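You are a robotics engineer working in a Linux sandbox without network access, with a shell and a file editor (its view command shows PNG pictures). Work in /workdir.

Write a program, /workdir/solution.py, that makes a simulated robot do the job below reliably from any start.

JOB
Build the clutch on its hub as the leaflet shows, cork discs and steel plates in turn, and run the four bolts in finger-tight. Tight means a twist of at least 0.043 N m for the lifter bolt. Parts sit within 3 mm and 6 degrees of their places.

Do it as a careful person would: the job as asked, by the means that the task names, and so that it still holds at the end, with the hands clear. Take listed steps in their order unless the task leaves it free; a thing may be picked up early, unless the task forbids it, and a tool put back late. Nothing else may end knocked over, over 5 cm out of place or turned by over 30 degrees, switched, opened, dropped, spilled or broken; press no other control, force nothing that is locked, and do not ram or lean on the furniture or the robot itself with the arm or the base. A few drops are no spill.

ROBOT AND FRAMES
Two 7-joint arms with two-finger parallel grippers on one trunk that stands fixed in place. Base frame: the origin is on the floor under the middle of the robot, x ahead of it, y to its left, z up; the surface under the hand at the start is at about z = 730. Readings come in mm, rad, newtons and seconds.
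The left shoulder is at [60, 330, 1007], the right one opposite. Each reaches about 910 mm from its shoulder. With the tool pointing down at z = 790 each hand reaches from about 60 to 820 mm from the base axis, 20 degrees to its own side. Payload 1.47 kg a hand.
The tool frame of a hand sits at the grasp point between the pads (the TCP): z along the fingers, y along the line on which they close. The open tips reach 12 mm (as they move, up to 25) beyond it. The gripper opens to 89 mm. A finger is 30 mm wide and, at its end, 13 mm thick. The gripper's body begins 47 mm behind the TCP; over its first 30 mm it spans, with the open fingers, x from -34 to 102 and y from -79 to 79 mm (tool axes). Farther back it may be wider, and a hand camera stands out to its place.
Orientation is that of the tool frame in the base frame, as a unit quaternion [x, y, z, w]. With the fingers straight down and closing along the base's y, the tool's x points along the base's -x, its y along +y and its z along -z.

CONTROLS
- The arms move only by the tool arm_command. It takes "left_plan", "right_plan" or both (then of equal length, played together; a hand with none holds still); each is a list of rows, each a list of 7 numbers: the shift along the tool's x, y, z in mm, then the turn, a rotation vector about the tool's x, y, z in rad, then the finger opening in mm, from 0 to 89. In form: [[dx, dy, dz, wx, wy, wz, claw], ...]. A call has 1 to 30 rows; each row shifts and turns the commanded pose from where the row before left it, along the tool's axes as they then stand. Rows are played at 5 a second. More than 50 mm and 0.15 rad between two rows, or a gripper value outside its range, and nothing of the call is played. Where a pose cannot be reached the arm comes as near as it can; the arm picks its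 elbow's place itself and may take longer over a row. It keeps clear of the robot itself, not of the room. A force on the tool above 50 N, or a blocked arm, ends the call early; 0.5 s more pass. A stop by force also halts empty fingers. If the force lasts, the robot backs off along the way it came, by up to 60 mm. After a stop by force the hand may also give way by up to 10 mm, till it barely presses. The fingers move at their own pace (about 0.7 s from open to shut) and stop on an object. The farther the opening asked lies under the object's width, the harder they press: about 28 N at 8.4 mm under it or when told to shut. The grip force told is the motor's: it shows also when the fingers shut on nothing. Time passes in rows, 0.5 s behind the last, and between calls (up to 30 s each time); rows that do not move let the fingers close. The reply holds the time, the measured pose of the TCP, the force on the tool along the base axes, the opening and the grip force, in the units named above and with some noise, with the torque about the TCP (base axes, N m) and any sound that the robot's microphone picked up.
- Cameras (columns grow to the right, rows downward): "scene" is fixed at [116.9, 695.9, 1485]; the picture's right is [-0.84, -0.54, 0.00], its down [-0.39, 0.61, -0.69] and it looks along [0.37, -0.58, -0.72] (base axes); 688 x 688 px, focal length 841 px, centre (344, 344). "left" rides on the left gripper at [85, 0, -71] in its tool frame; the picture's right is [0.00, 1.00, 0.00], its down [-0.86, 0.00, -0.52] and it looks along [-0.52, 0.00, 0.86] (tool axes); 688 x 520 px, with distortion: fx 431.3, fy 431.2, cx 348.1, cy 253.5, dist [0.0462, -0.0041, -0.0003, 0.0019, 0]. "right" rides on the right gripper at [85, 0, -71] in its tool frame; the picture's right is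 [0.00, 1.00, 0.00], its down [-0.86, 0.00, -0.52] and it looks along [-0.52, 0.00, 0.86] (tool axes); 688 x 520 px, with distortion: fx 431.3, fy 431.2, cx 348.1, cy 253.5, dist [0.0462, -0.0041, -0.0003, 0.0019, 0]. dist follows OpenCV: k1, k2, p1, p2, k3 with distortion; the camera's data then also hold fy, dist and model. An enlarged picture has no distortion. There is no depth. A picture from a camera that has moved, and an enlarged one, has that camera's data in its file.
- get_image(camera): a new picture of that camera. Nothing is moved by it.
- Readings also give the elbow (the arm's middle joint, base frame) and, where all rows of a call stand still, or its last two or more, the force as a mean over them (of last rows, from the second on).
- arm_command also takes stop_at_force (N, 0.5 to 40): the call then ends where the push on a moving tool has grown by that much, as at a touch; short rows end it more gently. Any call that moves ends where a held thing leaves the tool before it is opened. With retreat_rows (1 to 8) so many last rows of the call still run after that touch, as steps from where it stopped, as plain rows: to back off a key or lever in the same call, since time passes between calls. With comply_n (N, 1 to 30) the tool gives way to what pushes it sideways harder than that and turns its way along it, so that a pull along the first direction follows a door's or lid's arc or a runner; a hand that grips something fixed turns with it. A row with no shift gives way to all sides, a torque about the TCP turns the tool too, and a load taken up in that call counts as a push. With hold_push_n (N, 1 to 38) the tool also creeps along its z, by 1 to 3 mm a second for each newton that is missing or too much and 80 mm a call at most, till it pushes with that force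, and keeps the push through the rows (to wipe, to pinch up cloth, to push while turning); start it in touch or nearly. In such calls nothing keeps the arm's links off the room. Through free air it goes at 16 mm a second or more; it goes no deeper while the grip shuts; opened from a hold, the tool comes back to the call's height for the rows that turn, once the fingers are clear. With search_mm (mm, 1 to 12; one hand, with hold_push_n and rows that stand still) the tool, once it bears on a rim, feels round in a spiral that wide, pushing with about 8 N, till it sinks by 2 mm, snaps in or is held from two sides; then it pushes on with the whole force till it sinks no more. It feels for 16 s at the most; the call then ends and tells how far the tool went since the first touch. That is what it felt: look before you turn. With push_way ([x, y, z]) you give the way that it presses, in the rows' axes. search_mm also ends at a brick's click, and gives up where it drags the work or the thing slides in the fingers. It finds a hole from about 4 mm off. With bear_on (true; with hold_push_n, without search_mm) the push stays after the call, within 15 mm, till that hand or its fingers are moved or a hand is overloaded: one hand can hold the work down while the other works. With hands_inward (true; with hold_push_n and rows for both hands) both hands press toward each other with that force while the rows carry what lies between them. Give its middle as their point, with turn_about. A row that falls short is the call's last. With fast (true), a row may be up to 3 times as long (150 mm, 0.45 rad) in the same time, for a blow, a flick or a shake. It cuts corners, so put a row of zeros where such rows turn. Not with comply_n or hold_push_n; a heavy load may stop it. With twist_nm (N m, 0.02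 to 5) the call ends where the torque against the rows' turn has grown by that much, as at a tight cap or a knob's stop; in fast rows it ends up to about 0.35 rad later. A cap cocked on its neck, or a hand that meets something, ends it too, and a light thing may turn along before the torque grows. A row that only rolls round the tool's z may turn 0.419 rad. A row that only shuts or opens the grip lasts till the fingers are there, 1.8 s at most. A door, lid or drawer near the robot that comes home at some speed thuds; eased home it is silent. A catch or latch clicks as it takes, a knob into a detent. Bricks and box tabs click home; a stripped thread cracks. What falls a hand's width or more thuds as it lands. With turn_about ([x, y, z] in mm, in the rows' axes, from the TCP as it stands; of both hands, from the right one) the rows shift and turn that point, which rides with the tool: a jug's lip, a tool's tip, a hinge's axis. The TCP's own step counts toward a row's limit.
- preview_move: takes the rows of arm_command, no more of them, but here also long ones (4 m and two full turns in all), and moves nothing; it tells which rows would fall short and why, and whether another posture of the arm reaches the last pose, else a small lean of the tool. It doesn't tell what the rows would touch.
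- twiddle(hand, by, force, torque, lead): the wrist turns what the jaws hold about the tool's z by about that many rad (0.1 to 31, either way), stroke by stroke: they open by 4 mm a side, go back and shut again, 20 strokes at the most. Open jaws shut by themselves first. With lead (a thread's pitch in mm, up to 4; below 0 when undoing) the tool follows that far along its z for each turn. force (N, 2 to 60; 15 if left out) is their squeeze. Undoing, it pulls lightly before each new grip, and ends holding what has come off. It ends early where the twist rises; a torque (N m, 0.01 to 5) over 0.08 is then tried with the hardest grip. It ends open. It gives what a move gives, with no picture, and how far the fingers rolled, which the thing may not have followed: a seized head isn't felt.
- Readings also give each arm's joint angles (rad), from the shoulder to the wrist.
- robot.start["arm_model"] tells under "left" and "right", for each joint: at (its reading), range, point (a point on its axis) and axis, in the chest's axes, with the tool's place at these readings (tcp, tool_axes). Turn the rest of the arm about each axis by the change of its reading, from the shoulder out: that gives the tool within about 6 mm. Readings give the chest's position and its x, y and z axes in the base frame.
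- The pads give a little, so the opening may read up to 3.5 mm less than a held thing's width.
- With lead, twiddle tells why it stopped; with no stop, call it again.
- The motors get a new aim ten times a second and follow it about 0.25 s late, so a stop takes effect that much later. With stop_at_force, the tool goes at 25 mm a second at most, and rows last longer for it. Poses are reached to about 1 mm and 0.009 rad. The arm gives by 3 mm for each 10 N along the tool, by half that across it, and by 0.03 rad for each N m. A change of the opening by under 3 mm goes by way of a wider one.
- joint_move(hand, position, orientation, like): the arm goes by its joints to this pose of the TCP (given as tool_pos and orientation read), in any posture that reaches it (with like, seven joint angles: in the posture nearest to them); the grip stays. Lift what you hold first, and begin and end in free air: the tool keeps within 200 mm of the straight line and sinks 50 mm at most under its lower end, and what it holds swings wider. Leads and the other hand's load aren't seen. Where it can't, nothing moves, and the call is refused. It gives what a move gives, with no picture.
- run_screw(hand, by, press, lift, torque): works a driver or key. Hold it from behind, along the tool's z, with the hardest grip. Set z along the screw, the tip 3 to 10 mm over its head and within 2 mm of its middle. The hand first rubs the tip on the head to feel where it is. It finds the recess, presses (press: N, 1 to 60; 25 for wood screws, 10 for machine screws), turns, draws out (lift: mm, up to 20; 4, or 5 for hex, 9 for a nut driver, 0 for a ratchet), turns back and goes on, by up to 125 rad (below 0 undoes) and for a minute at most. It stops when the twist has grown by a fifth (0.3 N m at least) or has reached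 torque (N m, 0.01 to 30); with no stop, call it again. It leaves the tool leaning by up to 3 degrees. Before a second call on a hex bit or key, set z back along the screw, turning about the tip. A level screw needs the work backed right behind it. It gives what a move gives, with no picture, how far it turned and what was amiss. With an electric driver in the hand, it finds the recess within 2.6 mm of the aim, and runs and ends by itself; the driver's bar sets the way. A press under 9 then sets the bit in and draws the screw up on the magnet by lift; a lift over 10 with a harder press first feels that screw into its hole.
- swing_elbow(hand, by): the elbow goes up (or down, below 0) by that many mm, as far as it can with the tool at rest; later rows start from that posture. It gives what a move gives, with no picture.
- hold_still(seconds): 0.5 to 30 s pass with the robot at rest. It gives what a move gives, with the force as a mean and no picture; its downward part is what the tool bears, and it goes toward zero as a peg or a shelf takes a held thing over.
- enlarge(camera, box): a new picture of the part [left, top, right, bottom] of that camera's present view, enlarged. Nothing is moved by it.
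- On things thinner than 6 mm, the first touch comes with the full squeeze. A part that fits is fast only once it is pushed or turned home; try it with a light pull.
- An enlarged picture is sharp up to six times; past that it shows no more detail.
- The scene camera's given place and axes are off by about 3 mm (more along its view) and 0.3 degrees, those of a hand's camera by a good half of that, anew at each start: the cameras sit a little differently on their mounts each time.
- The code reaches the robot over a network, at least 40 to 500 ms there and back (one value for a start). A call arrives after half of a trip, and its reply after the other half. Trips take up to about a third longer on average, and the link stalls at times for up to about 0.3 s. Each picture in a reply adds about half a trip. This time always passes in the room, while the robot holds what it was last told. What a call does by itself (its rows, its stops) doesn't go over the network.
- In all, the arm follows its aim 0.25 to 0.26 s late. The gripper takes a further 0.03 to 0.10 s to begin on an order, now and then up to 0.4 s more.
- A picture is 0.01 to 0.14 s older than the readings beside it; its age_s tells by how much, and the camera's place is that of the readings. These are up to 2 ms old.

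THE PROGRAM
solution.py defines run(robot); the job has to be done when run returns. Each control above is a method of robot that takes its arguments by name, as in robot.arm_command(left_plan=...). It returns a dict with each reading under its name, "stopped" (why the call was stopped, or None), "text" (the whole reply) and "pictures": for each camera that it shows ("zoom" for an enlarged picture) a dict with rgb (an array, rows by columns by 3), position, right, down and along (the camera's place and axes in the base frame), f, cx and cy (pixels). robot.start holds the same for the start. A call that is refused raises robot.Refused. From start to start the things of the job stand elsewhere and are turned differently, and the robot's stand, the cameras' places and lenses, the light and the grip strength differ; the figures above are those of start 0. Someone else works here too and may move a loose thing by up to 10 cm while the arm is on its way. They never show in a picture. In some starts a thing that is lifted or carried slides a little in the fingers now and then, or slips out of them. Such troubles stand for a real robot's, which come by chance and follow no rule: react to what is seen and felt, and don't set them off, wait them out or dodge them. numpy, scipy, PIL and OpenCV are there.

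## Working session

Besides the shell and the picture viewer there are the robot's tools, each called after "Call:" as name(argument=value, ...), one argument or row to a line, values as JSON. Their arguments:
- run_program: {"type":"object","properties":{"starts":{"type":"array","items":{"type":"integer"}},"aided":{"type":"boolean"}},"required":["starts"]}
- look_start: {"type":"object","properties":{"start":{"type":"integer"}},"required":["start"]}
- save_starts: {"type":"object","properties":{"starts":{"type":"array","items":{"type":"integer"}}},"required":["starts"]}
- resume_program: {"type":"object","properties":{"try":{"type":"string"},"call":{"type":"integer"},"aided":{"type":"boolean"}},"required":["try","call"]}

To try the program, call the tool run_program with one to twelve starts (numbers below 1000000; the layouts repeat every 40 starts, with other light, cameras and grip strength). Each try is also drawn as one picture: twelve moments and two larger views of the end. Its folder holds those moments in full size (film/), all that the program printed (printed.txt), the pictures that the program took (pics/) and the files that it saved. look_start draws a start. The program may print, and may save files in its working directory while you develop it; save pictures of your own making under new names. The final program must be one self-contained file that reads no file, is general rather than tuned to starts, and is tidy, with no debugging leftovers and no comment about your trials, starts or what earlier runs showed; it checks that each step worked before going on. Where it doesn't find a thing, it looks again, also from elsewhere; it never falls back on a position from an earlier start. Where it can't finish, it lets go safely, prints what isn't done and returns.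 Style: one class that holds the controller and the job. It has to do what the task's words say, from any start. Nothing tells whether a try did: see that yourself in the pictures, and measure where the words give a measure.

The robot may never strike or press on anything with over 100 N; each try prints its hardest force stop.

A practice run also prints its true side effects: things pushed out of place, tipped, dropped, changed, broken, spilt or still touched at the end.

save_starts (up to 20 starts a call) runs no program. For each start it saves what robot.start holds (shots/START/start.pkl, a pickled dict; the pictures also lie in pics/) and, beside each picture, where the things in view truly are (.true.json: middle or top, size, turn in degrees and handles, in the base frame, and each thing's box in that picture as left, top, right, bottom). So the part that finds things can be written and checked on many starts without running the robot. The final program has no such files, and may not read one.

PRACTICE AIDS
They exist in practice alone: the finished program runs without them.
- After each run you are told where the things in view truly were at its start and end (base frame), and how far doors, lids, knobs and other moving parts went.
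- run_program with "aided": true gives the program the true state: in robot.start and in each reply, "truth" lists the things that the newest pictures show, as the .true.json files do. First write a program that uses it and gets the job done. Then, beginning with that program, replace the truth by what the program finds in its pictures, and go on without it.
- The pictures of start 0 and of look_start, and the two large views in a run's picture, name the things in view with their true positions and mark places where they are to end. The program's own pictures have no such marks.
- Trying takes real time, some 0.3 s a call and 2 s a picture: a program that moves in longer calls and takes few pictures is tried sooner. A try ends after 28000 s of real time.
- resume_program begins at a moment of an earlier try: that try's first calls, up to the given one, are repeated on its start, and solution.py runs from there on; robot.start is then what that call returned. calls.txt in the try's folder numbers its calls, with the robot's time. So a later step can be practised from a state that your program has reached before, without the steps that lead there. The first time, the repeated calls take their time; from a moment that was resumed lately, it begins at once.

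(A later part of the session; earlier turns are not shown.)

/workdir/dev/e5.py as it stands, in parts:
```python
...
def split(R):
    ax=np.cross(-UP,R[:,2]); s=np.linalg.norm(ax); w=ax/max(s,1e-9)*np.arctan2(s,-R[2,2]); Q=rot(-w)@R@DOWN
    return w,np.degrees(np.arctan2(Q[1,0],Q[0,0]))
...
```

```bash
cd /workdir; timeout 100 python3 - <<'EOF'
import glob,cv2,os,numpy as np
hits={246:[759],247:[639,672],248:[509,578,612,649],249:[701,732,809],250:[459,579],251:[559]}
tiles=[]
for s,ns in hits.items():
    fs={int(os.path.basename(p).split('_')[0]):p for p in glob.glob(f'/workdir/runs/075_start{s}/pics/*_zoom.png')}
    calls=[l.split() for l in open(f'/workdir/runs/075_start{s}/calls.txt')]
    for n in ns:
        m=max(k for k in fs if k<n)
        print(s,n,m,' '.join(c[-1][:3] for c in calls if c[0].isdigit() and n-10<=int(c[0])<=n))
        im=cv2.resize(cv2.imread(fs[m]),(360,272)); cv2.putText(im,f'{s} {m}',(5,24),0,0.8,(0,255,255),2); tiles.append(im)
tiles+=[tiles[0]*0]*(-len(tiles)%4)
cv2.imwrite('/workdir/view/redo.png',np.vstack([np.hstack(tiles[k:k+4]) for k in range(0,len(tiles),4)]))
EOF
```

```text
246 759 757 arm arm joi arm enl enl enl enl joi enl arm
247 639 636 enl enl enl arm joi enl arm enl arm arm enl
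247 672 670 joi enl arm joi joi enl arm enl arm arm arm
248 509 507 enl arm arm arm joi arm enl joi joi enl enl
248 578 576 enl enl joi enl enl enl enl enl enl arm joi
248 612 610 enl enl enl enl joi enl enl enl enl enl arm
248 649 647 enl arm enl arm arm enl joi joi joi joi arm
249 701 696 enl arm joi enl arm enl arm arm enl arm arm
249 732 730 arm enl arm arm arm arm joi arm enl enl joi
249 809 807 arm arm enl arm enl arm arm arm arm joi arm
250 459 457 arm enl joi enl enl enl enl enl joi arm joi
250 579 577 arm joi joi enl arm enl arm arm enl arm arm
251 559 557 arm enl arm enl arm arm arm arm enl arm enl
```

View /workdir/view/redo.png

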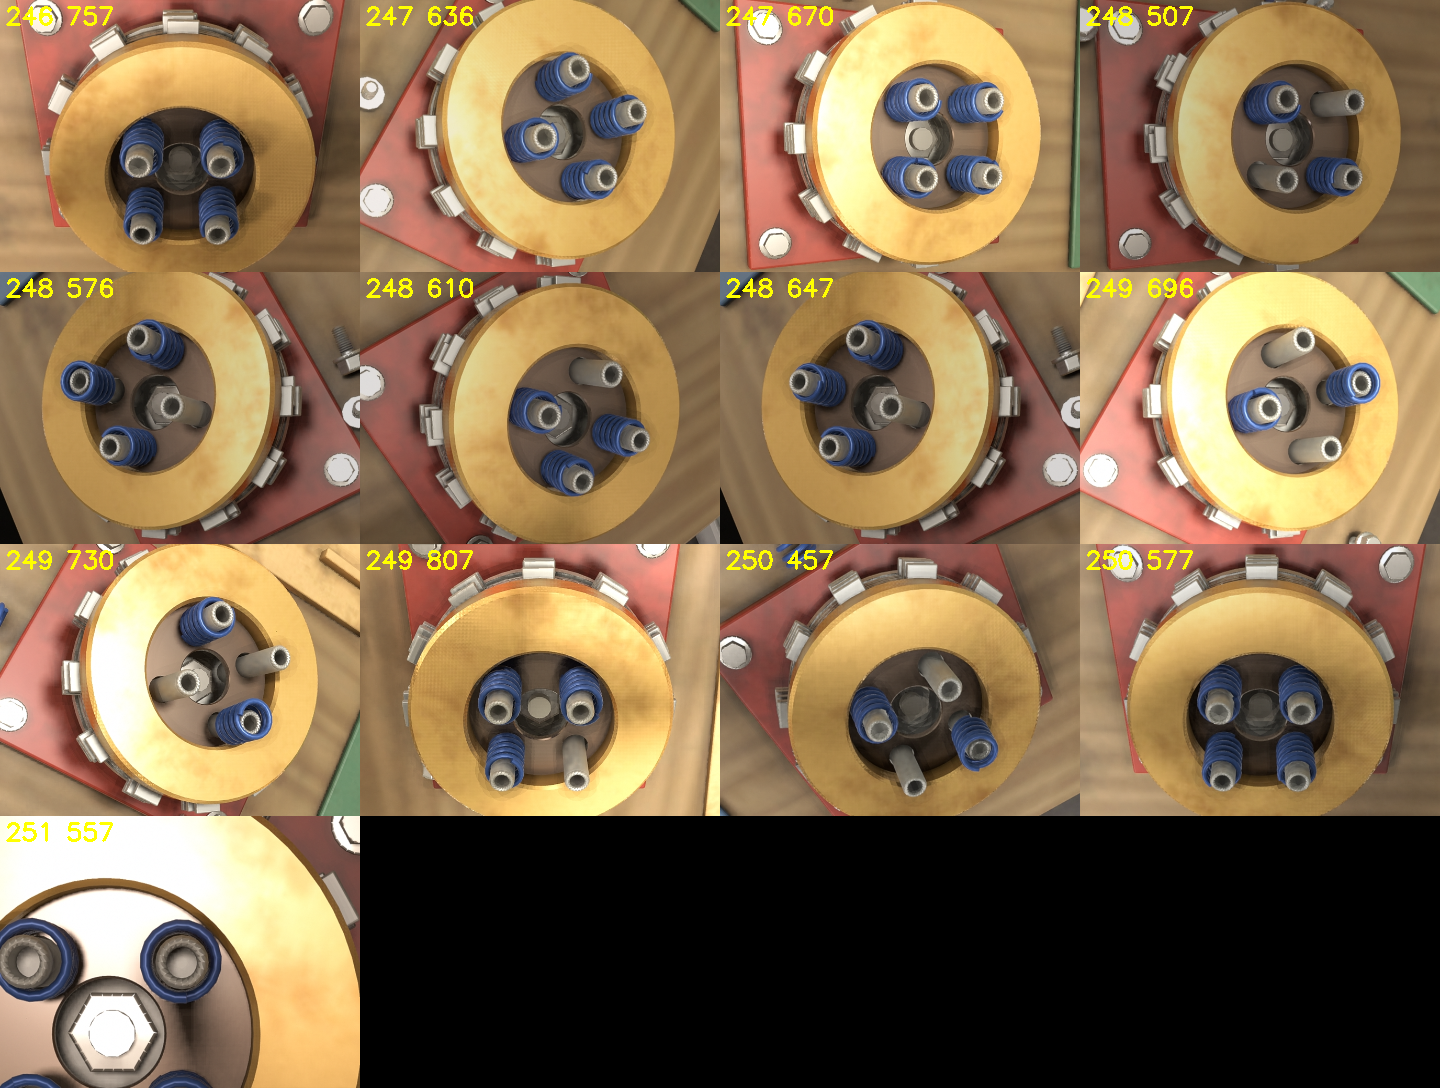

